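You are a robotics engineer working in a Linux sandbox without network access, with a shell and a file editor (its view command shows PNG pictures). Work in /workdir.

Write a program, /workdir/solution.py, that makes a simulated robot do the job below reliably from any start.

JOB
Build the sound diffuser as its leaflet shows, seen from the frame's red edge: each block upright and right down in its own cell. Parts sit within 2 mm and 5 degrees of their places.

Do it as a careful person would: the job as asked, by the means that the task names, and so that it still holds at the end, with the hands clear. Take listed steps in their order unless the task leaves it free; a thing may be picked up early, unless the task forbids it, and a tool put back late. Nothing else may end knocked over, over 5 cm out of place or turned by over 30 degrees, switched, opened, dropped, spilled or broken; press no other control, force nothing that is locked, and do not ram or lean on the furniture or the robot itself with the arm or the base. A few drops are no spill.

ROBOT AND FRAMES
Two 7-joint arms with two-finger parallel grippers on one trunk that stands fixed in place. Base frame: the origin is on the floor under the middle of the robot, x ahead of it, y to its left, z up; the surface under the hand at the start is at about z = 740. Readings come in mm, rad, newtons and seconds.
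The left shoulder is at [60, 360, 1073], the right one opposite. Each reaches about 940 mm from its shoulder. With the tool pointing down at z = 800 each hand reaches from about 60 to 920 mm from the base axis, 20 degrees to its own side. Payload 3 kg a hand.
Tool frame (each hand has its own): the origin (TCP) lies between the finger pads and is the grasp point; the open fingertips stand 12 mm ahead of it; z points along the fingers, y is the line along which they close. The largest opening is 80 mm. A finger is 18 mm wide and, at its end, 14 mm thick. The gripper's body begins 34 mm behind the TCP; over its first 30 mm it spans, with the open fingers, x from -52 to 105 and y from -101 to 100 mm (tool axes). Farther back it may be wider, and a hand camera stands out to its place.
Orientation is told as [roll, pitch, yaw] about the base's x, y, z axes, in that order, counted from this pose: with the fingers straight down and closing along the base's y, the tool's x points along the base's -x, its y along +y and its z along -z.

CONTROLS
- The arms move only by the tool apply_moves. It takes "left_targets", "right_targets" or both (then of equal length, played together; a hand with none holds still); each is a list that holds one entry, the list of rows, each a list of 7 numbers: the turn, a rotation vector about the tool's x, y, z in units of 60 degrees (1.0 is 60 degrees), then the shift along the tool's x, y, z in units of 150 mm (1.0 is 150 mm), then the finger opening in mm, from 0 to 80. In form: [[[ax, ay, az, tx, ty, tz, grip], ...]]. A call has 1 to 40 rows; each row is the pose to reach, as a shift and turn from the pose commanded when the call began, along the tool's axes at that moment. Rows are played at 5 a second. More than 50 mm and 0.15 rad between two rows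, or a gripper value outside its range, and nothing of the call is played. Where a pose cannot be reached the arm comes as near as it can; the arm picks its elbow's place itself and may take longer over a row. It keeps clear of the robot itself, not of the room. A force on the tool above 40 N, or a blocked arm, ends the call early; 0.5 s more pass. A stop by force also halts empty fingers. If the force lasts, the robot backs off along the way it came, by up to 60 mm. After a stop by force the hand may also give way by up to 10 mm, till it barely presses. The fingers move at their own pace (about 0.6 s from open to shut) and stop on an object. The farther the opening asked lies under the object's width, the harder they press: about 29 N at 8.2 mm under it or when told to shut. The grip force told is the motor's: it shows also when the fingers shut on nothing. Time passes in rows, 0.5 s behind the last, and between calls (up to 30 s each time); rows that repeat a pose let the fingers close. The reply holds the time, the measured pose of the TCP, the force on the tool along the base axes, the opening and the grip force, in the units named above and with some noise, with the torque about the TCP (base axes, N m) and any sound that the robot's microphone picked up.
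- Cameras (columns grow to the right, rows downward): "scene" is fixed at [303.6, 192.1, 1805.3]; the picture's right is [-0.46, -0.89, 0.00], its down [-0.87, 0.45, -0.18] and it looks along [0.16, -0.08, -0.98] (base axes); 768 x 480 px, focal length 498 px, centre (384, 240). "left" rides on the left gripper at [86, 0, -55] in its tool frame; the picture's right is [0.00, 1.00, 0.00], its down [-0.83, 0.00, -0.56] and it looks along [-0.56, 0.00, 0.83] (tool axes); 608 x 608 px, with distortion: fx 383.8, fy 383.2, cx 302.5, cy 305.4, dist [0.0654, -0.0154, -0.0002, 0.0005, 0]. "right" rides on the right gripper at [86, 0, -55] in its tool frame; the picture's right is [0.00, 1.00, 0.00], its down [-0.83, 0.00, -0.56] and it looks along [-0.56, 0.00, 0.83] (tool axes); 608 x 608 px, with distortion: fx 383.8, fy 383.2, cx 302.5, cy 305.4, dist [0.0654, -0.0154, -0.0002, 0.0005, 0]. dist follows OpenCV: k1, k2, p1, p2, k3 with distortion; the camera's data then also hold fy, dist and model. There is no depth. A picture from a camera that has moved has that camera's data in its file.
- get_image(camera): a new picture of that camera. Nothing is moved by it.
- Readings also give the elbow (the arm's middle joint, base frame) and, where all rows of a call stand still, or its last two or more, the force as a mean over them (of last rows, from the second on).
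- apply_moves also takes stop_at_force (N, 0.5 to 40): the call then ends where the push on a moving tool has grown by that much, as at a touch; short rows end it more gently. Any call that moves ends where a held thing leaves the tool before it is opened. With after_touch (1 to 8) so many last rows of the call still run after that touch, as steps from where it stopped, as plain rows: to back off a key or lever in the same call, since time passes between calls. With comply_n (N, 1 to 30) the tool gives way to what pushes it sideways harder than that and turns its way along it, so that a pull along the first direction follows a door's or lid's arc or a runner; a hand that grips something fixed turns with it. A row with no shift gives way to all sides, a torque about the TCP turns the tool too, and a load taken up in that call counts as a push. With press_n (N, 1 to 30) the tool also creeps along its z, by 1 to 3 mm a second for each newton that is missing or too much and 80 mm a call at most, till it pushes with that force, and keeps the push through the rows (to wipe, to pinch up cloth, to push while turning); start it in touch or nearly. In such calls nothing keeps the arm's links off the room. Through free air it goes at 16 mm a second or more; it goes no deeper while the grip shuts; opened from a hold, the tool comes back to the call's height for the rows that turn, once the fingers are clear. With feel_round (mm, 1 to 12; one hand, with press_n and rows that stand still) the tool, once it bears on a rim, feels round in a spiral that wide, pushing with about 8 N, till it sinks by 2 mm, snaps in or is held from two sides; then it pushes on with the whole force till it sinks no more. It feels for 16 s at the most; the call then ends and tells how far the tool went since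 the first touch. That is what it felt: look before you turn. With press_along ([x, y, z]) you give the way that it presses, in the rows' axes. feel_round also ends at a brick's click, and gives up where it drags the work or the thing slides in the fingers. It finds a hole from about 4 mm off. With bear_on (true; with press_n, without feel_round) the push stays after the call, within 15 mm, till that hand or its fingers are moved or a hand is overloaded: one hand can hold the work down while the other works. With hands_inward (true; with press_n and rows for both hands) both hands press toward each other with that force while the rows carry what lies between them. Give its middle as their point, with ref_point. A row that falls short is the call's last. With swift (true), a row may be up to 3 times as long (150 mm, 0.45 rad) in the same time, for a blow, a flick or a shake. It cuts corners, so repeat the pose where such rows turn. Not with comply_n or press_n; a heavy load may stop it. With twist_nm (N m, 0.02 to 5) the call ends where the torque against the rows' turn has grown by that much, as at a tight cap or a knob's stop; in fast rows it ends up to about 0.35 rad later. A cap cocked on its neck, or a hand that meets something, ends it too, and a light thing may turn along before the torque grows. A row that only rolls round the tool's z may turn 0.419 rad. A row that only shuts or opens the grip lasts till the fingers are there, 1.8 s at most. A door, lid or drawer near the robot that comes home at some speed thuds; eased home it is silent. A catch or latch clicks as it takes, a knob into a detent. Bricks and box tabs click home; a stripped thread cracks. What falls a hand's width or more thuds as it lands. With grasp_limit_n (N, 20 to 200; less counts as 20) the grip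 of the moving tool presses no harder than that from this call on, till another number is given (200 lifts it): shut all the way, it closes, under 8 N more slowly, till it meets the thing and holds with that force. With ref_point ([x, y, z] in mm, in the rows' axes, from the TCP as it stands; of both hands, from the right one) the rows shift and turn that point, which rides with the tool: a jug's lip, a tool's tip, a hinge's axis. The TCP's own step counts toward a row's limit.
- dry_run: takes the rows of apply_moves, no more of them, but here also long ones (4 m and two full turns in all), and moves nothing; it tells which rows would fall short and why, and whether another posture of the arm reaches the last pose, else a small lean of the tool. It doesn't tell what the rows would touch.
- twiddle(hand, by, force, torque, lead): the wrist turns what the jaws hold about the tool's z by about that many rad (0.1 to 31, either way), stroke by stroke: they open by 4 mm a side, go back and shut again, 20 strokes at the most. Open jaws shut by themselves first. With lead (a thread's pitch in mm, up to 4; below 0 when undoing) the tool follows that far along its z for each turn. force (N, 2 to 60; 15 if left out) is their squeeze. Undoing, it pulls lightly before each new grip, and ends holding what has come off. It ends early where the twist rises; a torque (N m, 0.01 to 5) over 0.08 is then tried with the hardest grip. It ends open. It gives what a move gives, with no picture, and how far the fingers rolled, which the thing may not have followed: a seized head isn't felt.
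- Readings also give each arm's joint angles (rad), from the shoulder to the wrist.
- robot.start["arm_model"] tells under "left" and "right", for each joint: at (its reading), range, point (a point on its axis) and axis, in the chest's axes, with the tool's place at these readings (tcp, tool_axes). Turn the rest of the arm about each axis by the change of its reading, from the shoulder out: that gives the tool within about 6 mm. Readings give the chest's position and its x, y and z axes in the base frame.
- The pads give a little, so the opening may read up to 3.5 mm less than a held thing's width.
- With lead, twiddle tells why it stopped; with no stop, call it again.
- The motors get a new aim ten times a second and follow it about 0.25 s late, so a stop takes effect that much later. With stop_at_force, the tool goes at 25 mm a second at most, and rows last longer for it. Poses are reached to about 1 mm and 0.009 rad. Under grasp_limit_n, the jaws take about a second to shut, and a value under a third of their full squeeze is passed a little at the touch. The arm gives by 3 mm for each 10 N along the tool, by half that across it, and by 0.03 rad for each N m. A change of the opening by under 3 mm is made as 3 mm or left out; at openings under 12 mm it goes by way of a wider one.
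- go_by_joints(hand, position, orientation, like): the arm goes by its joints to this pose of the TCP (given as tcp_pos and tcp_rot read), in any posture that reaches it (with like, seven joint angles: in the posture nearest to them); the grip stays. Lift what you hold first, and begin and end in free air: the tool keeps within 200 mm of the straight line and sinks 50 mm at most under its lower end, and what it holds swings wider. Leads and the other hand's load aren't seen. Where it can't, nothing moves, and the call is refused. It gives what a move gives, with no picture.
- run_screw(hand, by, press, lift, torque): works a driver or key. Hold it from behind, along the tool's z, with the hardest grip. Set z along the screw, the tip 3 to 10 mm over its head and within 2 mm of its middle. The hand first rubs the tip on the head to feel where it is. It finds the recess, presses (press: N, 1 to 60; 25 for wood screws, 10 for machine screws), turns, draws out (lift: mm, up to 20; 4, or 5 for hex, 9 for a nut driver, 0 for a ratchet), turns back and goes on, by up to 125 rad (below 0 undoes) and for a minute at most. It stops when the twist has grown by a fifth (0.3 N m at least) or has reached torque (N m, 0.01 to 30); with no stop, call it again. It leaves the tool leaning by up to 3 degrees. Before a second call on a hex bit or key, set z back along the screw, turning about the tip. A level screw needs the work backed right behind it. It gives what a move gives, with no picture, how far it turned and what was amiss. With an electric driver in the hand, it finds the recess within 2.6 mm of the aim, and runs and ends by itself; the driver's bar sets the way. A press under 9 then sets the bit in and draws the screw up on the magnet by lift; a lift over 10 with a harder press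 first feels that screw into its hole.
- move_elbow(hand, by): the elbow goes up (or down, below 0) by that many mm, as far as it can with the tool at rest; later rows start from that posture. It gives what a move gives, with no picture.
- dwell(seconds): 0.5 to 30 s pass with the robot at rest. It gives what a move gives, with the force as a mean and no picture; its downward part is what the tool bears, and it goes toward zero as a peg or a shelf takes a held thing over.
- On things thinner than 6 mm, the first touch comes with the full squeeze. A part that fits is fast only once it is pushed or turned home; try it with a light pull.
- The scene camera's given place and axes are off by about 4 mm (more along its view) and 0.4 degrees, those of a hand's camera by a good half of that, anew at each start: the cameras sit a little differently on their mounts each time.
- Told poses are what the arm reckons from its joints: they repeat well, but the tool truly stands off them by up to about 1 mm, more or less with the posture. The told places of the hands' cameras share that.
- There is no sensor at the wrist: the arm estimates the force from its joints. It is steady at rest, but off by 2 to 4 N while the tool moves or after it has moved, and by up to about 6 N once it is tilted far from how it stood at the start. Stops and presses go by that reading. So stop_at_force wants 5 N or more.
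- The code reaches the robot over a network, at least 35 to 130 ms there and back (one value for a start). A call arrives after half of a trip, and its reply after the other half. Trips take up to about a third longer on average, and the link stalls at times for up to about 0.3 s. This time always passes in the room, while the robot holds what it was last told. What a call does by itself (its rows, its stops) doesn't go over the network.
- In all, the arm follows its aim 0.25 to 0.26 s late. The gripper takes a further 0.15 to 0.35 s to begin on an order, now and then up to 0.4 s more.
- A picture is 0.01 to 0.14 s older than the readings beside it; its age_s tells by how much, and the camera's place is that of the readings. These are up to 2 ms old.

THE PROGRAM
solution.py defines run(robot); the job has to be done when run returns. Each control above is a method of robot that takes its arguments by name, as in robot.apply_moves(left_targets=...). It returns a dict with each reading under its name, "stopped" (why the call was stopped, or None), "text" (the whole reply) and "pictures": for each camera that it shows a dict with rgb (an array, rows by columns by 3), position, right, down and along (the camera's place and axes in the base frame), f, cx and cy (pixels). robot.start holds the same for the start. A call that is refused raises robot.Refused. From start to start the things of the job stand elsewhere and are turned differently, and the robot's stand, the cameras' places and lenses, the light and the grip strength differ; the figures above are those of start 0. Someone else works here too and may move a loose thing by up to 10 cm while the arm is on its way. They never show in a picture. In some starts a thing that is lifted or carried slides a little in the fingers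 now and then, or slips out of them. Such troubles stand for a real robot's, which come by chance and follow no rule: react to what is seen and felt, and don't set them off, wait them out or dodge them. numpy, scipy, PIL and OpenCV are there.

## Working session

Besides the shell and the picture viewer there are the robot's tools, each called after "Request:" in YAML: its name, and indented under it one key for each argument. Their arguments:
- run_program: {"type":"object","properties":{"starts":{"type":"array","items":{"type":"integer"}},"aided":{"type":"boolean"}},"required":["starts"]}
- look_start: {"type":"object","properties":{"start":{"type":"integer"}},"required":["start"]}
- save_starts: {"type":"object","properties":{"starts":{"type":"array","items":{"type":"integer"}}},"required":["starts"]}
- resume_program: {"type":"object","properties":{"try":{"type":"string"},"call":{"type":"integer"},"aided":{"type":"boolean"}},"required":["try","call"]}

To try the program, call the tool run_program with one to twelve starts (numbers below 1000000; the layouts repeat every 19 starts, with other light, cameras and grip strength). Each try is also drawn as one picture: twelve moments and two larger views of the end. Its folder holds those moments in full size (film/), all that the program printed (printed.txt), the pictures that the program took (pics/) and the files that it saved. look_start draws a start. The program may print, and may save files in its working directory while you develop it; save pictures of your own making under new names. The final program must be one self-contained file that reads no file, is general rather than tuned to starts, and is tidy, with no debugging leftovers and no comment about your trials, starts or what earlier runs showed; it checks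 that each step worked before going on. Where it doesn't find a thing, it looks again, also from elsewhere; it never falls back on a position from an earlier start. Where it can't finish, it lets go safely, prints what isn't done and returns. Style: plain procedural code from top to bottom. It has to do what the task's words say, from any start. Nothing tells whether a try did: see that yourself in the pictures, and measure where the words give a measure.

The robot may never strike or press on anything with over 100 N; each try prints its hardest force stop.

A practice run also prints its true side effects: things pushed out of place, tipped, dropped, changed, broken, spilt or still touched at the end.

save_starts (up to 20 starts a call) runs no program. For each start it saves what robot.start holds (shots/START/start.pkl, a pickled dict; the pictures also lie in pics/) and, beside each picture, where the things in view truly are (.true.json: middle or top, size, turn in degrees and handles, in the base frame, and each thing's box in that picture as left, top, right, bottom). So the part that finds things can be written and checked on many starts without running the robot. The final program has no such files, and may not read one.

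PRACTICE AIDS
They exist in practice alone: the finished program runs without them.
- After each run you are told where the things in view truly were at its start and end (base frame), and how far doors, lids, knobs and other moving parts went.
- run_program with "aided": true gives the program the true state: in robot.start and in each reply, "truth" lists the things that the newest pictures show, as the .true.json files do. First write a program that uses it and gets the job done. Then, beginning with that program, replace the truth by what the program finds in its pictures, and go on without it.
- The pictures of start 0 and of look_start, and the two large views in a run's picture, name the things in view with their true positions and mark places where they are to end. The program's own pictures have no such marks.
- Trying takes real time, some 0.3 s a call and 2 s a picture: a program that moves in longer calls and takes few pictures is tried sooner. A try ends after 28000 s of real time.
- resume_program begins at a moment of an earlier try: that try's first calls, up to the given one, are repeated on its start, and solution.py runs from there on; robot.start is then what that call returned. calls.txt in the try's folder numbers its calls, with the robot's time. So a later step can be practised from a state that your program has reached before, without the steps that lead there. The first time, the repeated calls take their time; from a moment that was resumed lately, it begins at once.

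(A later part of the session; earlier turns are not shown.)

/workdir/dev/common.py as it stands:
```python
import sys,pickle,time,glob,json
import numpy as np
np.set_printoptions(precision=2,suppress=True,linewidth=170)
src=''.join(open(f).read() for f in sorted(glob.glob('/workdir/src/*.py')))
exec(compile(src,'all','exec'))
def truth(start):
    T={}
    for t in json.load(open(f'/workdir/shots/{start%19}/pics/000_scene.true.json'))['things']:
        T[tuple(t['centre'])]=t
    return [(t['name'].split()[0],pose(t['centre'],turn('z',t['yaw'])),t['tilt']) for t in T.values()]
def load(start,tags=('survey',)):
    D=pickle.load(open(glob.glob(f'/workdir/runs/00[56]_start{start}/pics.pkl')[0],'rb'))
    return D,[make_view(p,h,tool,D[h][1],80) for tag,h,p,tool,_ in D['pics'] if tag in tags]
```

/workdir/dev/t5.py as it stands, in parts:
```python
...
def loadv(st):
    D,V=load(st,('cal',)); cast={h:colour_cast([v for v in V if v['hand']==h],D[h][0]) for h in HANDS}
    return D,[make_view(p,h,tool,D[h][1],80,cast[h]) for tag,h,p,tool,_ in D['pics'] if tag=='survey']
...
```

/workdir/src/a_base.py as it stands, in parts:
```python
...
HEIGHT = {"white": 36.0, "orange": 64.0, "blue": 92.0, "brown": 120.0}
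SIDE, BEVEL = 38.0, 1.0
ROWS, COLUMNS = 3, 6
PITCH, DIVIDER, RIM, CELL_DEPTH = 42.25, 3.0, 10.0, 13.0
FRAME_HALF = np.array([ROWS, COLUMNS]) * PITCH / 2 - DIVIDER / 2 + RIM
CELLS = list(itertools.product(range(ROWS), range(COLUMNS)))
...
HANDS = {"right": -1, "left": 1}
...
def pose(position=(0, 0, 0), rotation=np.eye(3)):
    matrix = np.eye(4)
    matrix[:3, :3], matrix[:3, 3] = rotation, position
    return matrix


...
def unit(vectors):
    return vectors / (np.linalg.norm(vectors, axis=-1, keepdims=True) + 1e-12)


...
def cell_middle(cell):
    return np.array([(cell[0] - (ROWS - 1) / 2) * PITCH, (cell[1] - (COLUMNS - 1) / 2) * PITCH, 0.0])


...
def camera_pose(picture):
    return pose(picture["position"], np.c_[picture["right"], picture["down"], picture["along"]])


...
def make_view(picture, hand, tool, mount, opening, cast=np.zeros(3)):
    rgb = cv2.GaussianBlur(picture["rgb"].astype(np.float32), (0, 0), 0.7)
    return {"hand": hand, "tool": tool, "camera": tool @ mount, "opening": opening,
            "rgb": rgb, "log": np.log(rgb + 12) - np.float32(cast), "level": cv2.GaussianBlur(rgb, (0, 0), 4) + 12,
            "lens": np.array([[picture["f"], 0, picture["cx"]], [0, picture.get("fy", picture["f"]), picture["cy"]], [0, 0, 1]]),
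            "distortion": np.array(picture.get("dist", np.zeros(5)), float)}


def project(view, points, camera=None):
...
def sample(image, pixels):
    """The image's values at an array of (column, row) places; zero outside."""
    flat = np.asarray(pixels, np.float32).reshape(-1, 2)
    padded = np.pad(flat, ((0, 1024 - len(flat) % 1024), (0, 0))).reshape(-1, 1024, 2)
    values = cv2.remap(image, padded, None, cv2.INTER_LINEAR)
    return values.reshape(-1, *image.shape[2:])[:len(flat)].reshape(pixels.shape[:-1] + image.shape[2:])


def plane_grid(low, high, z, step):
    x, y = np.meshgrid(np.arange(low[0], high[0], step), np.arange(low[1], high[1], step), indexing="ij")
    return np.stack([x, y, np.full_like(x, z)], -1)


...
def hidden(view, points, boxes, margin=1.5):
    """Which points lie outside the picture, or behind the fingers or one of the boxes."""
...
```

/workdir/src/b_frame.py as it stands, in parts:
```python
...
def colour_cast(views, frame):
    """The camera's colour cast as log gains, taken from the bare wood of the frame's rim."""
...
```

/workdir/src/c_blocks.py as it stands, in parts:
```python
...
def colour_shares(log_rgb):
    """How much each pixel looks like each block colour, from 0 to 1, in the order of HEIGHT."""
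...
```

View /workdir/tmp/a.png

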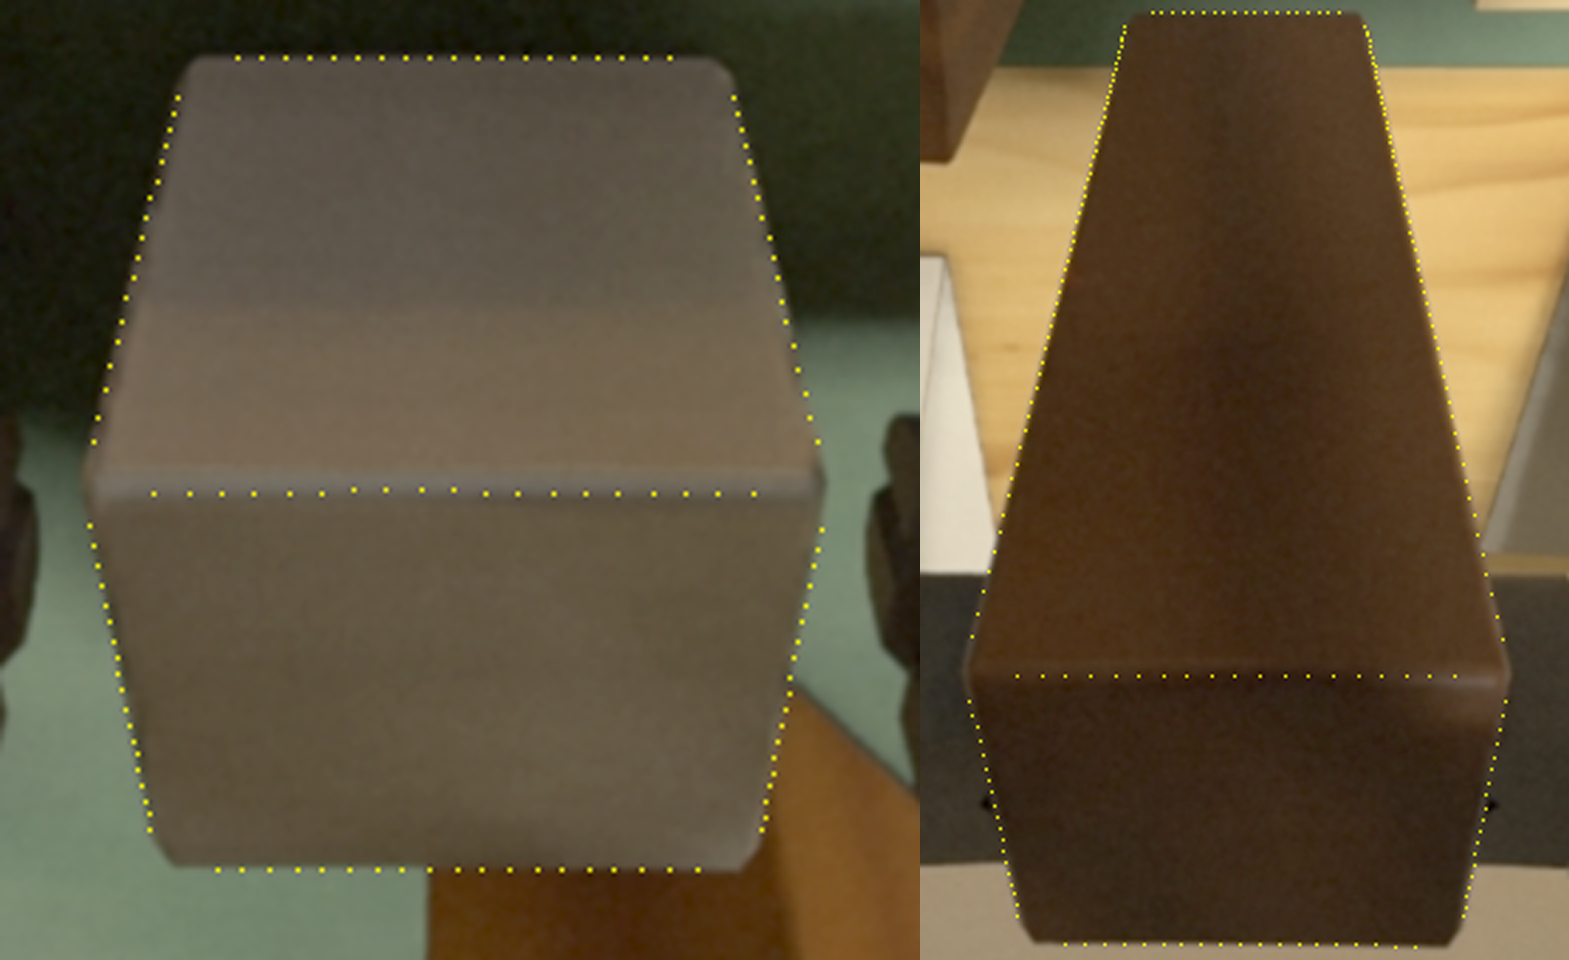

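```bash
cd /workdir; sed -i 's/^SIDE, BEVEL = 38.0, 1.0/SIDE, BEVEL = 38.0, 2.0/' src/a_base.py
cat > src/d_leaflet.py <<'E'


# ---------------------------------------------------------------- the leaflet

def plan_in_outline(view, corners):
    """Reads the plan inside four corners, the first two at the ends of the red edge. Gives it, or None."""
    own = FRAME_HALF * [[-1, 1], [-1, -1], [1, -1], [1, 1]]
    flat = cv2.undistortPoints(corners.reshape(-1, 1, 2), view["lens"], view["distortion"]).reshape(-1, 2)
    homography = cv2.getPerspectiveTransform(np.float32(own), np.float32(flat))

    def colours(points):
        rays = np.c_[points[:, :2], np.ones(len(points))] @ homography.T
        return sample(view["log"], project(view, 100 * rays / rays[:, 2:], np.eye(4)))

    strip = colours(np.array([[RIM / 2 - FRAME_HALF[0], y] for y in range(-35, 36, 5)]))
    patch = plane_grid((-11, -11), (12, 12), 0.0, 5.5).reshape(-1, 3)
    shares = np.array([colour_shares(colours(cell_middle(cell) + patch)).mean(0) for cell in CELLS])
    ranked = np.sort(shares, 1)
    if np.median(strip[:, 0] - strip[:, 1]) < 0.45 or (ranked[:, -1] - ranked[:, -2]).min() < 0.3:
        return None
    plan = {cell: list(HEIGHT)[k] for cell, k in zip(CELLS, shares.argmax(1))}
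    rays = unit(np.c_[flat, np.ones(4)] @ view["camera"][:3, :3].T)
    return (plan, view["camera"][:3, 3], rays) if set(plan.values()) == set(HEIGHT) else None


def plan_in_view(view):
    """Finds the leaflet's plan as a dark quadrangle on paper. Gives its colours, the eye and the corners' rays."""
    light = cv2.GaussianBlur(view["log"][..., 2], (0, 0), 0.7)
    paper = cv2.morphologyEx(light, cv2.MORPH_CLOSE, np.ones((121, 121), np.uint8))
    for darker, opening in itertools.product((0.35, 0.5, 0.25), (1, 3, 5)):
        ink = cv2.morphologyEx(np.uint8(light < paper - darker), cv2.MORPH_OPEN, np.ones((opening, opening), np.uint8))
        for contour in cv2.findContours(ink, cv2.RETR_LIST, cv2.CHAIN_APPROX_SIMPLE)[0]:
            if cv2.contourArea(contour) < 2500:
                continue
            hull = cv2.convexHull(contour, clockwise=True)
            corners = cv2.approxPolyDP(hull, 0.02 * cv2.arcLength(hull, True), True).reshape(-1, 2).astype(np.float32)
            if len(corners) == 4 and cv2.contourArea(contour) > 0.9 * cv2.contourArea(hull):
                for first in range(4):
                    reading = plan_in_outline(view, np.roll(corners, first, 0))
                    if reading:
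                        return reading
    return None


def leaflet_box(first, second):
    """A wide slab behind the leaflet's face, from the plan's corners in two views."""
    corners = []
    for ray_a, ray_b in zip(first[2], second[2]):
        lengths = np.linalg.lstsq(np.c_[ray_a, -ray_b], second[1] - first[1], rcond=None)[0]
        corners.append(first[1] + lengths[0] * ray_a)
    across = unit((corners[0] + corners[3] - corners[1] - corners[2]) * [1, 1, 0])
    normal = unit(np.cross(corners[2] + corners[3] - corners[0] - corners[1], across))
    face = pose(np.mean(corners, 0), np.c_[np.cross(across, normal), across, normal])
    return face @ pose([100, 0, -40]), np.array([180.0, 450.0, 46.0])
E
cat > dev/t8.py <<'E'
from t5 import *
for st in (0,1,9,13,7):
    D,V=load(st,('cal',)); cast={h:colour_cast([v for v in V if v['hand']==h],D[h][0]) for h in HANDS}
    R=[(tag,plan_in_view(make_view(p,h,tool,D[h][1],80,cast[h]))) for tag,h,p,tool,_ in D['pics']]
    print(st,[t for t,r in R if r],{''.join(r[0][c][:2] for c in CELLS) for t,r in R if r})
    G=[r for t,r in R if r]
    for g in G[1:]:
        b,h=leaflet_box(G[0],g); f=b@pose([-100,0,40]); print('   ',round(np.linalg.norm(g[1]-G[0][1])),f[:3,3]-D['right'][0][:3,3],f[:3,2])
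n=0
for i in range(19):
    d=pickle.load(open(f'shots/{i}/start.pkl','rb')); p=d['pictures']['right']
    r=plan_in_view(make_view(p,'right',camera_pose(p),np.eye(4),80,[0,0,.05])); print(i,''.join(r[0][c][:2] for c in CELLS) if r else None,end='; ')
# mat extents and clutter
D,V=loadv(7); F=D['right'][0]
g=plane_grid(F[:2,3]+[-320,-520],F[:2,3]+[220,520],750,1.)[::-1,::-1]
im=np.median([np.where(hidden(v,g,[])[...,None],np.nan,sample(v['rgb'],project(v,g))) for v in V[:1]],0)
im=np.nanmedian([np.where(hidden(v,g,[])[...,None],np.nan,sample(v['rgb'],project(v,g))) for v in V],0)
cv2.imwrite('tmp/a.png',np.nan_to_num(im)[:,:,::-1])
E
python3 dev/t8.py 2>&1 | grep -v -i warn
```

```text
  im=np.nanmedian([np.where(hidden(v,g,[])[...,None],np.nan,sample(v['rgb'],project(v,g))) for v in V],0)
0 ['over', 'cal', 'cal', 'leaf', 'survey', 'cal', 'cal', 'survey'] {'blorwhblorbrorbrblwhbrorwhblorbrwhbl'}
    153 [169.32   1.08  32.82] [-0.85  0.06  0.52]
    173 [172.82   2.68  27.97] [-0.87  0.08  0.49]
    158 [169.38   1.62  32.79] [-0.85  0.09  0.52]
    57 [174.2    3.31  25.81] [-0.89  0.09  0.45]
    170 [170.4    1.79  31.28] [-0.86  0.08  0.5 ]
    215 [172.3    2.26  28.61] [-0.87  0.07  0.49]
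    181 [170.67   1.85  30.99] [-0.86  0.08  0.51]
1 ['cal', 'survey'] {'blorwhblorbrorbrblwhbrorwhblorbrwhbl'}
    180 [166.04 -54.96  29.58] [-0.89  0.02  0.46]
9 ['over', 'cal', 'leaf', 'survey', 'survey'] {'blorwhblorbrorbrblwhbrorwhblorbrwhbl'}
    176 [166.01 -66.95  37.66] [-0.73  0.05  0.68]
    232 [172.28 -67.19  30.93] [-0.86  0.14  0.49]
    118 [173.3  -67.45  29.98] [-0.85  0.14  0.5 ]
    242 [174.73 -67.78  28.59] [-0.85  0.14  0.51]
13 ['cal', 'leaf', 'survey', 'survey', 'cal'] {'blorwhblorbrorbrblwhbrorwhblorbrwhbl'}
    77 [ 181.96 -102.91   26.11] [-0.89  0.07  0.46]
    184 [ 180.12 -101.29   27.62] [-0.9   0.11  0.41]
    282 [ 180.64 -101.31   27.51] [-0.87  0.12  0.47]
    89 [175.72 -98.76  32.45] [-0.83  0.12  0.54]
7 ['cal', 'leaf', 'survey', 'survey', 'cal'] {'blorwhblorbrorbrblwhbrorwhblorbrwhbl'}
    79 [ 176.46 -129.26   28.06] [-0.88  0.16  0.44]
    185 [ 179.61 -130.33   25.05] [-0.9   0.2   0.39]
    283 [ 178.02 -129.52   26.84] [-0.87  0.19  0.45]
    89 [ 177.02 -129.36   28.09] [-0.84  0.16  0.52]
0 blorwhblorbrorbrblwhbrorwhblorbrwhbl; 1 blorwhblorbrorbrblwhbrorwhblorbrwhbl; 2 None; 3 blorwhblorbrorbrblwhbrorwhblorbrwhbl; 4 blorwhblorbrorbrblwhbrorwhblorbrwhbl; 5 blorwhblorbrorbrblwhbrorwhblorbrwhbl; 6 blorwhblorbrorbrblwhbrorwhblorbrwhbl; 7 blorwhblorbrorbrblwhbrorwhblorbrwhbl; 8 blorwhblorbrorbrblwhbrorwhblorbrwhbl; 9 blorwhblorbrorbrblwhbrorwhblorbrwhbl; 10 blorwhblorbrorbrblwhbrorwhblorbrwhbl; 11 blorwhblorbrorbrblwhbrorwhblorbrwhbl; 12 blorwhblorbrorbrblwhbrorwhblorbrwhbl; 13 blorwhblorbrorbrblwhbrorwhblorbrwhbl; 14 blorwhblorbrorbrblwhbrorwhblorbrwhbl; 15 None; 16 blorwhblorbrorbrblwhbrorwhblorbrwhbl; 17 blorwhblorbrorbrblwhbrorwhblorbrwhbl; 18 blorwhblorbrorbrblwhbrorwhblorbrwhbl; 
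```

View /workdir/tmp/a.png

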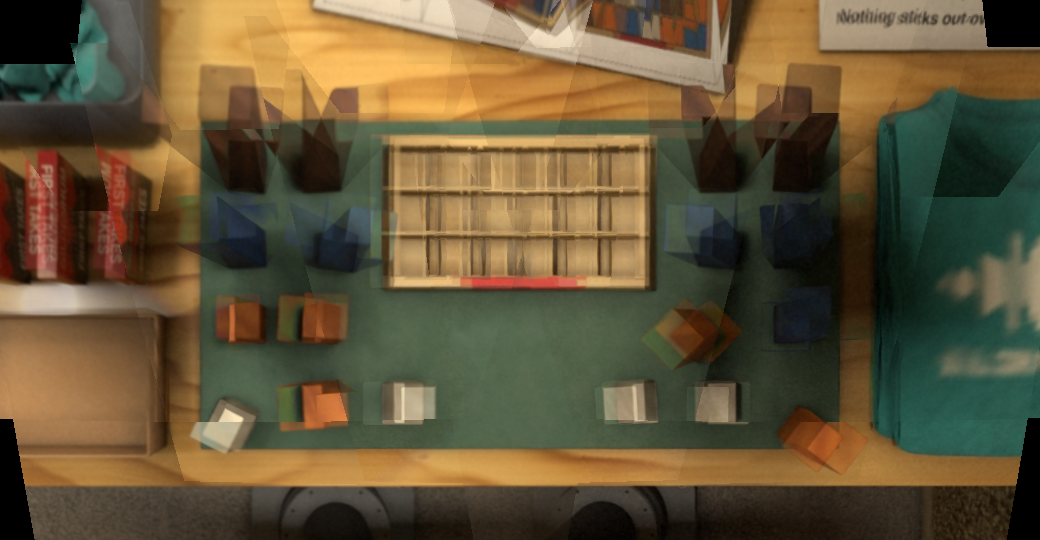

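```bash
cd /workdir && ls && ls src dev runs && wc -l src/*.py dev/*.py && cat src/a_base.py
```

```text
dev
pics
runs
shots
solution.py
src
start0
tmp
dev:
collect.py
common.py
lib.py
t1.py
t2.py
t2b.py
t3.py
t4.py
t4b.py
t5.py
t6.py
t7.py
t8.py

runs:
002_start1
003_start0
004_start0
005_start0
005_start1
006_start13
006_start7
006_start9

src:
a_base.py
b_frame.py
c_blocks.py
d_leaflet.py
  239 src/a_base.py
   83 src/b_frame.py
  143 src/c_blocks.py
   54 src/d_leaflet.py
   27 dev/collect.py
   13 dev/common.py
   27 dev/lib.py
    9 dev/t1.py
   54 dev/t2.py
   57 dev/t2b.py
    5 dev/t3.py
   34 dev/t4.py
   42 dev/t4b.py
   28 dev/t5.py
   17 dev/t6.py
   12 dev/t7.py
   18 dev/t8.py
  862 total
"""Builds the sound diffuser: reads the leaflet's plan and sets each block into its cell.

Lengths are in mm. A pose is a 4 x 4 matrix in the base frame. A block's own z is its long axis.
The frame's own x points away from its red edge, and its origin is the middle of its top.
"""
import itertools

import cv2
import numpy as np
from scipy.spatial.transform import Rotation

# The parts. The colours stand in the order of the leaflet's steps.
HEIGHT = {"white": 36.0, "orange": 64.0, "blue": 92.0, "brown": 120.0}
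SIDE, BEVEL = 38.0, 2.0
ROWS, COLUMNS = 3, 6
PITCH, DIVIDER, RIM, CELL_DEPTH = 42.25, 3.0, 10.0, 13.0
FRAME_HALF = np.array([ROWS, COLUMNS]) * PITCH / 2 - DIVIDER / 2 + RIM
CELLS = list(itertools.product(range(ROWS), range(COLUMNS)))
TABLE_Z, MAT_THICKNESS, FRAME_HEIGHT = 740.0, 10.0, 22.0

# The robot.
HANDS = {"right": -1, "left": 1}
TOOL_DOWN = np.diag([-1.0, 1.0, -1.0])
WRIST_BACK, WRIST_OFFSET, FULL_STRETCH = 207.0, 88.0, 700.0
OPEN, SHUT = 80.0, 0.0
UP = np.array([0.0, 0.0, 1.0])


# ---------------------------------------------------------------- geometry

def pose(position=(0, 0, 0), rotation=np.eye(3)):
    matrix = np.eye(4)
    matrix[:3, :3], matrix[:3, 3] = rotation, position
    return matrix


def turn(axes, degrees):
    return Rotation.from_euler(axes, degrees, degrees=True).as_matrix()


def nudge(step):
    """The pose for a shift step[:3] and a rotation vector step[3:]."""
    return pose(step[:3], cv2.Rodrigues(np.array(step[3:], float))[0])


def shifted(matrix, offset):
    return pose(matrix[:3, 3] + offset, matrix[:3, :3])


def apply(matrix, points):
    return np.asarray(points) @ matrix[:3, :3].T + matrix[:3, 3]


def unit(vectors):
    return vectors / (np.linalg.norm(vectors, axis=-1, keepdims=True) + 1e-12)


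def angle_between(first, second):
    return np.degrees(Rotation.from_matrix(first[:3, :3].T @ second[:3, :3]).magnitude())


def heading(vector):
    return np.degrees(np.arctan2(vector[1], vector[0]))


def cell_middle(cell):
    return np.array([(cell[0] - (ROWS - 1) / 2) * PITCH, (cell[1] - (COLUMNS - 1) / 2) * PITCH, 0.0])


def solve(residuals, start, robust_count, scale=0.5, rounds=2):
    """Gauss-Newton; the first robust_count residuals count less where they lie far out."""
    x = np.array(start, float)
    for _ in range(rounds):
        error = residuals(x)
        jacobian = np.stack([(residuals(x + 1e-4 * e) - error) / 1e-4 for e in np.eye(len(x))], 1)
        weight, step = np.ones(len(error)), np.zeros(len(x))
        for k in (4, 2, 1, 1, 1):
            left = (error + jacobian @ step)[:robust_count]
            weight[:robust_count] = 1 / (1 + (left / (k * scale)) ** 2)
            step = -np.linalg.solve(jacobian.T @ (jacobian * weight[:, None]), jacobian.T @ (weight * error))
        x += step
    return x


# ---------------------------------------------------------------- moving

def tool_pose(job, hand):
    reading = job["reading"]
    rotation = Rotation.from_euler("xyz", reading[hand + "_tcp_rot"]).as_matrix() @ TOOL_DOWN
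    return pose(reading[hand + "_tcp_pos"], rotation)


def stretch(job, hand, tool):
    """How far the wrist has to be from the shoulder for this pose of the tool."""
    axis = tool[:3, 2]
    reach = tool[:3, 3] - WRIST_BACK * axis - job["shoulder"][hand]
    along = reach @ axis
    return np.hypot(np.linalg.norm(reach - along * axis) - WRIST_OFFSET, along)


def rows_through(start, goals, grip, step):
    """Rows for apply_moves that lead from start through the goals along straight lines."""
    rows, last = [], np.eye(4)
    for goal in goals:
        goal = np.linalg.inv(start) @ goal
        shift = goal[:3, 3] - last[:3, 3]
        swing = Rotation.from_matrix(last[:3, :3].T @ goal[:3, :3]).as_rotvec()
        count = int(max(np.linalg.norm(shift) / step, np.linalg.norm(swing) / 0.13)) + 1
        for share in np.arange(1, count + 1) / count:
            rotation = Rotation.from_matrix(last[:3, :3]) * Rotation.from_rotvec(share * swing)
            position = last[:3, 3] + share * shift
            rows.append([*map(float, rotation.as_rotvec() / (np.pi / 3)), *map(float, position / 150), float(grip)])
        last = goal
    return rows


def move(job, hand, goals, step=40.0, **options):
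    """Moves the tool through the goals. Tells whether it arrived without a stop."""
    start = job["aim"][hand]
    rows = rows_through(start, goals, job["grip"][hand], step)
    if len(rows) > 39:
        halfway = start @ nudge(np.r_[np.multiply(rows[30][3:6], 150), np.multiply(rows[30][:3], np.pi / 3)])
        parts = [goals[:1], goals[1:]] if len(goals) > 1 else [[halfway], goals]
        return all(move(job, hand, part, step, **options) for part in parts)
    job["reading"] = job["robot"].apply_moves(**{hand + "_targets": [rows + rows[-1:]]}, **options)
    tool = tool_pose(job, hand)
    arrived = (not job["reading"]["stopped"] and np.linalg.norm(tool[:3, 3] - goals[-1][:3, 3]) < 4
               and angle_between(tool, goals[-1]) < 2)
    job["aim"][hand] = goals[-1] if arrived else tool
    return arrived


def set_grip(job, hand, opening):
    job["grip"][hand] = opening
    job["reading"] = job["robot"].apply_moves(**{hand + "_targets": [[[0, 0, 0, 0, 0, 0, float(opening)]]]})
    return job["reading"][hand + "_grip_width"]


def park(job, hand):
    move(job, hand, [pose([330, HANDS[hand] * 450, 1090], TOOL_DOWN)])


def view_pose(job, hand, target, distance, pitch, yaw):
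    """The tool's pose from which the camera sees the target above the fingers, drawn in to the arm's reach."""
    rotation = turn("yz", [pitch, yaw]) @ TOOL_DOWN
    sight = turn("y", -23) @ UP
    tool = pose(target - rotation @ (job["mount"][hand][:3, 3] + distance * sight), rotation)
    while stretch(job, hand, tool) > FULL_STRETCH - 20:
        tool = shifted(tool, 10 * unit((job["shoulder"][hand] - tool[:3, 3]) * [1, 1, 0]))
    return tool


# ---------------------------------------------------------------- pictures

def camera_pose(picture):
    return pose(picture["position"], np.c_[picture["right"], picture["down"], picture["along"]])


def take_view(job, hand):
    picture = job["robot"].get_image(camera=hand)["pictures"][hand]
    return make_view(picture, hand, tool_pose(job, hand), job["mount"][hand], job["reading"][hand + "_grip_width"], job["cast"][hand])


def make_view(picture, hand, tool, mount, opening, cast=np.zeros(3)):
    rgb = cv2.GaussianBlur(picture["rgb"].astype(np.float32), (0, 0), 0.7)
    return {"hand": hand, "tool": tool, "camera": tool @ mount, "opening": opening,
            "rgb": rgb, "log": np.log(rgb + 12) - np.float32(cast), "level": cv2.GaussianBlur(rgb, (0, 0), 4) + 12,
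            "lens": np.array([[picture["f"], 0, picture["cx"]], [0, picture.get("fy", picture["f"]), picture["cy"]], [0, 0, 1]]),
            "distortion": np.array(picture.get("dist", np.zeros(5)), float)}


def project(view, points, camera=None):
    camera = view["camera"] if camera is None else camera
    local = (points - camera[:3, 3]) @ camera[:3, :3]
    depth = np.maximum(local[..., 2], 1.0)
    x, y = np.clip(local[..., 0] / depth, -1.5, 1.5), np.clip(local[..., 1] / depth, -1.5, 1.5)
    k1, k2, p1, p2, k3 = view["distortion"]
    r2 = x * x + y * y
    gain = 1 + r2 * (k1 + r2 * (k2 + r2 * k3))
    lens = view["lens"]
    return np.stack([lens[0, 0] * (x * gain + 2 * p1 * x * y + p2 * (r2 + 2 * x * x)) + lens[0, 2],
                     lens[1, 1] * (y * gain + 2 * p2 * x * y + p1 * (r2 + 2 * y * y)) + lens[1, 2]], -1)


def sample(image, pixels):
    """The image's values at an array of (column, row) places; zero outside."""
    flat = np.asarray(pixels, np.float32).reshape(-1, 2)
    padded = np.pad(flat, ((0, 1024 - len(flat) % 1024), (0, 0))).reshape(-1, 1024, 2)
    values = cv2.remap(image, padded, None, cv2.INTER_LINEAR)
    return values.reshape(-1, *image.shape[2:])[:len(flat)].reshape(pixels.shape[:-1] + image.shape[2:])


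def plane_grid(low, high, z, step):
    x, y = np.meshgrid(np.arange(low[0], high[0], step), np.arange(low[1], high[1], step), indexing="ij")
    return np.stack([x, y, np.full_like(x, z)], -1)


def finger_boxes(tool, opening):
    """Each finger as two boxes (pose, half size): its tip and its thicker root."""
    return [(tool @ pose([0, side * (opening / 2 + y), z]), np.array(half)) for side in (-1, 1)
            for y, z, half in ((7.0, 2.0, (9.0, 7.0, 10.0)), (15.0, -27.0, (10.5, 12.0, 19.0)))]


def hidden(view, points, boxes, margin=1.5):
    """Which points lie outside the picture, or behind the fingers or one of the boxes."""
    pixels = project(view, points)
    unseen = ((pixels < 4) | (pixels > np.array(view["rgb"].shape[1::-1]) - 5)).any(-1)
    fingers = [(box, half + 2.5) for box, half in finger_boxes(view["tool"], view["opening"])]
    for box, half in fingers + list(boxes):
        inverse = np.linalg.inv(box)
        eye = apply(inverse, view["camera"][:3, 3])
        ray = apply(inverse, points) - eye + 1e-9
        first, second = (-half - margin - eye) / ray, (half + margin - eye) / ray
        enter, leave = np.minimum(first, second).max(-1), np.maximum(first, second).min(-1)
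        unseen |= (enter < leave) & (enter < 1) & (leave > 0)
    return unseen


def find_edges(view, points, along, reach, outward=None):
    """Looks across each model edge for the picture's edge: its pixel, its normal and its strength.

    With outward given, only edges that grow darker that way count.
    """
    pixels = project(view, points)
    tangent = unit(project(view, points + along) - pixels)
    normal = tangent[:, ::-1] * [-1, 1]
    if outward is not None:
        normal *= np.sign(((project(view, points + outward) - pixels) * normal).sum(1))[:, None]
    offsets = np.arange(-reach - 1, reach + 1.1, 0.5)
    line = pixels[:, None] + offsets[None, :, None] * normal[:, None]
    profile = sum(sample(view["rgb"], line + k * tangent[:, None]) for k in (-3, -1.5, 0, 1.5, 3)) / 5
    slope = (profile[:, :-4] - profile[:, 4:]) / (sample(view["level"], line[:, 2:-2]) + 1)
    contrast = np.sqrt((slope ** 2).mean(-1)) if outward is None else slope[..., 0]
    before, middle, after = contrast[:, :-2], contrast[:, 1:-1], contrast[:, 2:]
    peaks = np.where((middle >= before) & (middle > after), middle, 0)
    nearness = 1 / (1 + (offsets[3:-3] / reach) ** 2)
    best = np.arange(len(points)), (np.minimum(peaks, 0.1 + 0.3 * peaks) * nearness).argmax(1)
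    vertex = 0.25 * (before[best] - after[best]) / np.minimum(before[best] - 2 * middle[best] + after[best], -1e-6)
    return pixels + (offsets[3:-3][best[1]] + np.clip(vertex, -0.5, 0.5))[:, None] * normal, normal, peaks[best]
```

```bash
cd /workdir && cat src/b_frame.py src/c_blocks.py
```

```text
# ---------------------------------------------------------------- the frame

def spot_frame(view):
    """The frame's rough pose from one picture, by matching its lattice seen from above; or None."""
    step = 1.5
    under = view["camera"][:2, 3]
    grid = plane_grid(under - [300, 480], under + [480, 480], TABLE_Z + MAT_THICKNESS + FRAME_HEIGHT, step)
    top = sample(view["log"][..., 0].copy(), project(view, grid))
    ridges = np.clip(top - cv2.GaussianBlur(top, (0, 0), 2.0), -0.15, 0.15)
    patch = plane_grid((-165, -165), (165.1, 165.1), 0.0, step)
    best = (0, None, None)
    for yaw in range(-90, 90, 2):
        local = np.abs(patch @ turn("z", yaw))[..., :2]
        from_divider = np.abs((local - [0.5 * PITCH * (ROWS % 2), 0.5 * PITCH * (COLUMNS % 2)] + PITCH / 2) % PITCH - PITCH / 2)
        wood = ((from_divider < DIVIDER / 2 + 0.3) | (local > FRAME_HALF - RIM)).any(-1) & (local < FRAME_HALF).all(-1)
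        wood = cv2.GaussianBlur(wood.astype(np.float32), (0, 0), 0.7)
        template = wood - cv2.GaussianBlur(wood, (0, 0), 2.0)
        match = cv2.filter2D(ridges, -1, template / np.abs(template).sum(), borderType=cv2.BORDER_CONSTANT)
        if match.max() > best[0]:
            best = (match.max(), grid[np.unravel_index(match.argmax(), match.shape)], yaw)
    strength, middle, yaw = best
    if strength < 0.03:
        return None
    frames = [pose(middle, turn("z", yaw + flip)) for flip in (0, 180)]
    strip = np.array([[RIM / 2 - FRAME_HALF[0], y, 0] for y in range(-40, 41, 4)])
    colours = [sample(view["log"], project(view, apply(frame, strip))) for frame in frames]
    redness = [np.median(colour[:, 0] - colour[:, 1]) for colour in colours]
    return frames[int(np.argmax(redness))] if max(redness) > 0.5 and max(redness) > min(redness) + 0.15 else None


def frame_edges():
    """Points on the edges of the frame's top, with the edges' directions and their darker sides."""
    edges = []
    for outward in np.array([[1.0, 0, 0], [-1, 0, 0], [0, 1, 0], [0, -1, 0]]):
        along = np.cross(UP, outward)
        half = np.r_[FRAME_HALF, 0]
        edges += [(outward * half + share * along * half, along, outward) for share in np.linspace(-0.95, 0.95, 24)]
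        edges += [(cell_middle(cell) + (outward + share * along) * (PITCH - DIVIDER) / 2, along, -outward)
                  for cell in CELLS for share in (-0.55, 0, 0.55)]
    return [np.array(column) for column in zip(*edges)]


def match_frame(view, frame, boxes, reach):
    """The frame's edges that the view shows: own points, pixels, normals; and how many were looked for."""
    own, along, outward = frame_edges()
    points, rotation = apply(frame, own), frame[:3, :3]
    pixels, normals, strength = find_edges(view, points, along @ rotation.T, reach, outward @ rotation.T)
    in_sight = ~hidden(view, points, boxes)
    keep = in_sight & (strength > 0.08)
    return own[keep], pixels[keep], normals[keep], in_sight.sum()


def calibrate(views, frame, mount):
    """Fits the frame's pose and the camera's mount to several views. Also gives the share of edges that fit."""
    spread = np.r_[[50, 50, 3, 0.002, 0.002, 1], [3] * 3, [0.007] * 3, ([0.3] * 3 + [0.001] * 3) * len(views)]
    x = np.zeros(len(spread))

    def camera(x, k):
        return views[k]["tool"] @ nudge(x[12 + 6 * k:18 + 6 * k]) @ mount @ nudge(x[6:12])

    def residuals(x):
        placed = frame @ nudge(x[:6])
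        return np.concatenate([((project(views[k], apply(placed, own), camera(x, k)) - pixels) * normals).sum(1)
                               for k, (own, pixels, normals, _) in enumerate(matches)] + [x / spread])

    for reach in (10, 7, 4, 2.5, 2):
        matches = [match_frame({**view, "camera": camera(x, k)}, frame @ nudge(x[:6]), [], reach) for k, view in enumerate(views)]
        count = sum(len(match[0]) for match in matches)
        x = solve(residuals, x, count, max(0.4, reach / 5), rounds=1)
    share = (np.abs(residuals(x)[:count]) < 1).sum() / max(sum(match[3] for match in matches), 1)
    return frame @ nudge(x[:6]), mount @ nudge(x[6:12]), share


def colour_cast(views, frame):
    """The camera's colour cast as log gains, taken from the bare wood of the frame's rim."""
    rim = np.array([[x, y * (FRAME_HALF[1] - RIM / 2), 0] for x in range(-60, 61, 4) for y in (-1, 1)]
                   + [[FRAME_HALF[0] - RIM / 2, y, 0] for y in range(-120, 121, 4)])
    points = apply(frame, rim)
    wood = np.concatenate([sample(view["log"], project(view, points))[~hidden(view, points, [])] for view in views])
    wood = wood[wood[:, 1] >= np.median(wood[:, 1])]
    return np.median(wood - wood[:, 1:2], 0) - [0.24, 0, -0.48]


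# ---------------------------------------------------------------- finding blocks

def half_size(colour):
    return np.array([SIDE, SIDE, HEIGHT[colour]]) / 2


def box_of(block):
    return block["pose"], half_size(block["colour"])


def lean(matrix):
    """The angle between a block's long axis and the vertical."""
    return np.degrees(np.arccos(min(abs(matrix[2, 2]), 1.0)))


def colour_shares(log_rgb):
    """How much each pixel looks like each block colour, from 0 to 1, in the order of HEIGHT."""
    def ramp(value, zero, one):
        return np.clip((value - zero) / (one - zero), 0, 1)

    red, blue = log_rgb[..., 0] - log_rgb[..., 1], log_rgb[..., 2] - log_rgb[..., 1]
    ruddy, warm, light = red + blue / 2, red - blue, log_rgb.max(-1)
    reddish = ramp(ruddy, 0.07, 0.14) * ramp(ruddy, 0.55, 0.42)
    return np.stack([ramp(ruddy, -0.18, -0.1) * ramp(ruddy, 0.16, 0.1) * ramp(warm, 0.75, 0.6) * ramp(blue, -0.03, -0.1) * ramp(light, 3.5, 3.9),
                     reddish * ramp(warm, 0.9, 1.1),
                     ramp(blue - red, -0.2, -0.07) * ramp(blue, -0.2, -0.1) * ramp(red, -0.55, -0.4),
                     reddish * ramp(warm, 1.25, 1.1) * ramp(warm, 0.4, 0.5) * ramp(light, 5.45, 5.25)], -1).astype(np.float32)


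def colour_map(view):
    if "colours" not in view:
        view["colours"] = colour_shares(cv2.GaussianBlur(view["log"], (0, 0), 1.0))
    return view["colours"]


def box_edges(box, half, eye, spacing=5.0):
    """Points on those rounded edges of a box that face the eye, in the box's own frame.

    Gives the points, their directions, and which of them lie on the outline.
    """
    eye = apply(np.linalg.inv(box), eye)
    points, along, outline = [], [], []
    for axis, first, second in itertools.product(range(3), (-1, 1), (-1, 1)):
        direction, normal_a, normal_b = np.roll(np.eye(3), -axis, 0) * [[1], [first], [second]]
        faces = int(eye @ normal_a > half @ abs(normal_a)) + int(eye @ normal_b > half @ abs(normal_b))
        if faces:
            core = (normal_a + normal_b) * (half - BEVEL)
            bulge = unit(normal_a + normal_b if faces == 2 else np.cross(direction, eye - core))
            steps = np.linspace(4 - half[axis], half[axis] - 4, int(2 * half[axis] / spacing))
            points += list(core + BEVEL * bulge * np.sign(bulge @ core) + steps[:, None] * direction)
            along += [direction] * len(steps)
            outline += [faces == 1] * len(steps)
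    return np.array(points).reshape(-1, 3), np.array(along).reshape(-1, 3), np.array(outline, bool)


def match_box(view, box, half, others, reach):
    """The box's edges that the view shows: own points, pixels, normals, weights; and how many were looked for."""
    own, along, outline = box_edges(box, half, view["camera"][:3, 3])
    in_sight = ~hidden(view, apply(box, own), others)
    own, along, outline = own[in_sight], along[in_sight], outline[in_sight]
    pixels, normals, strength = find_edges(view, apply(box, own), along @ box[:3, :3].T, reach)
    keep = strength > 0.05
    weights = np.where(outline, 1.0, 0.5) * np.minimum(strength / 0.15, 1)
    return own[keep], pixels[keep], normals[keep], weights[keep], len(own)


def fit_box(views, box, half, others, spread, reaches=(6, 4, 2.5, 2)):
    """Fits a box to the edges in the views; spread tells how far it may shift and turn along its own axes.

    Gives the pose and the share of the edges in sight that fit.
    """
    x, spread = np.zeros(6), np.array(spread, float)

    def residuals(x):
        placed = box @ nudge(x)
        return np.concatenate([((project(view, apply(placed, own)) - pixels) * normals).sum(1) * weights
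                               for view, (own, pixels, normals, weights, _) in zip(views, matches)] + [x / spread])

    for reach in reaches:
        matches = [match_box(view, box @ nudge(x), half, others, reach) for view in views]
        count = sum(len(match[0]) for match in matches)
        x = solve(residuals, x, count, max(0.4, reach / 5), rounds=1)
    share = (np.abs(residuals(x)[:count]) < 0.7).sum() / max(sum(match[4] for match in matches), 20)
    return box @ nudge(x), share


def body_points(half, inset):
    """Points along a box's edges and on its faces, drawn in by inset."""
    steps = [np.linspace(-1, 1, count) for count in (3, 3, max(3, int(half[2] / 9)))]
    grid = np.array(list(itertools.product(*steps)))
    return grid[np.abs(grid).max(1) > 0.99] * (half - inset)


def colour_share(views, block, others):
    """The share of the block's visible body that shows its colour, or None if too little of it is in sight."""
    points = apply(block["pose"], body_points(half_size(block["colour"]), 4))
    channel = list(HEIGHT).index(block["colour"])
    seen = np.concatenate([sample(colour_map(view), project(view, points))[~hidden(view, points, others), channel] for view in views])
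    return seen.mean() if len(seen) >= 10 else None


def colour_hull(views, low, high, known):
    """For each colour and each 4 mm cube of the space, how well the views agree that a new block fills it."""
    grid = np.stack([plane_grid(low, high, z, 4.0) for z in np.arange(low[2], high[2], 4.0)], 2).astype(np.float32)
    total, count = np.zeros(grid.shape[:3] + (4,), np.float32), np.zeros(grid.shape[:3] + (4,), np.float32)
    for view in views:
        shares = colour_map(view)
        clear = np.ones(shares.shape[:2], np.float32)
        for box, half in [(box, half + 3) for box, half in finger_boxes(view["tool"], view["opening"])] + known:
            corners = apply(box, body_points(half, -1))
            if ((corners - view["camera"][:3, 3]) @ view["camera"][:3, 2]).min() > 10:
                cv2.fillConvexPoly(clear, cv2.convexHull(project(view, corners).astype(np.int32)), 0)
        bare = 1 - np.minimum(shares.sum(-1, keepdims=True), 1)
        pixels = project(view, grid, view["camera"].astype(np.float32))
        total += sample((shares - 1.5 * bare) * clear[..., None], pixels)
        count += sample((0.3 + 0.7 * np.maximum(shares, bare)) * clear[..., None], pixels)
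    return total / np.maximum(count, 2.0)


def hull_guesses(hull, low, colour, rotations, heights, count):
    """The poses in which a block of this colour fills the hull best, best first."""
    field = np.pad(hull[..., list(HEIGHT).index(colour)], 20, constant_values=-0.3)
    cubes = np.argwhere(field > 0.3)
    if heights is None:
        cubes = cubes[np.argsort(-cv2.blur(field, (7, 7))[tuple(cubes.T)])[:2500]]
    else:
        cubes = cubes[np.isin(cubes[:, 2], np.round((np.array(heights) - low[2]) / 4) + 20)]
    if not len(cubes):
        return []
    strides = np.array(field.strides) // field.itemsize
    inner, outer = body_points(half_size(colour), 3), body_points(half_size(colour), -7)
    starts, flat, filled = cubes @ strides, field.ravel(), np.maximum(field, 0).ravel()
    scores = np.array([flat[starts[:, None] + np.round(inner @ rotation.T / 4).astype(int) @ strides].mean(1)
                       - 0.5 * filled[starts[:, None] + np.round(outer @ rotation.T / 4).astype(int) @ strides].mean(1)
                       for rotation in rotations])
    guesses = []
    while len(guesses) < count and scores.max() > 0.1:
        k, n = np.unravel_index(scores.argmax(), scores.shape)
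        guesses.append((scores[k, n], pose(low + (cubes[n] - 20) * 4.0, rotations[k])))
        scores[:, np.linalg.norm(cubes - cubes[n], axis=1) < 5] = 0
    return guesses
```

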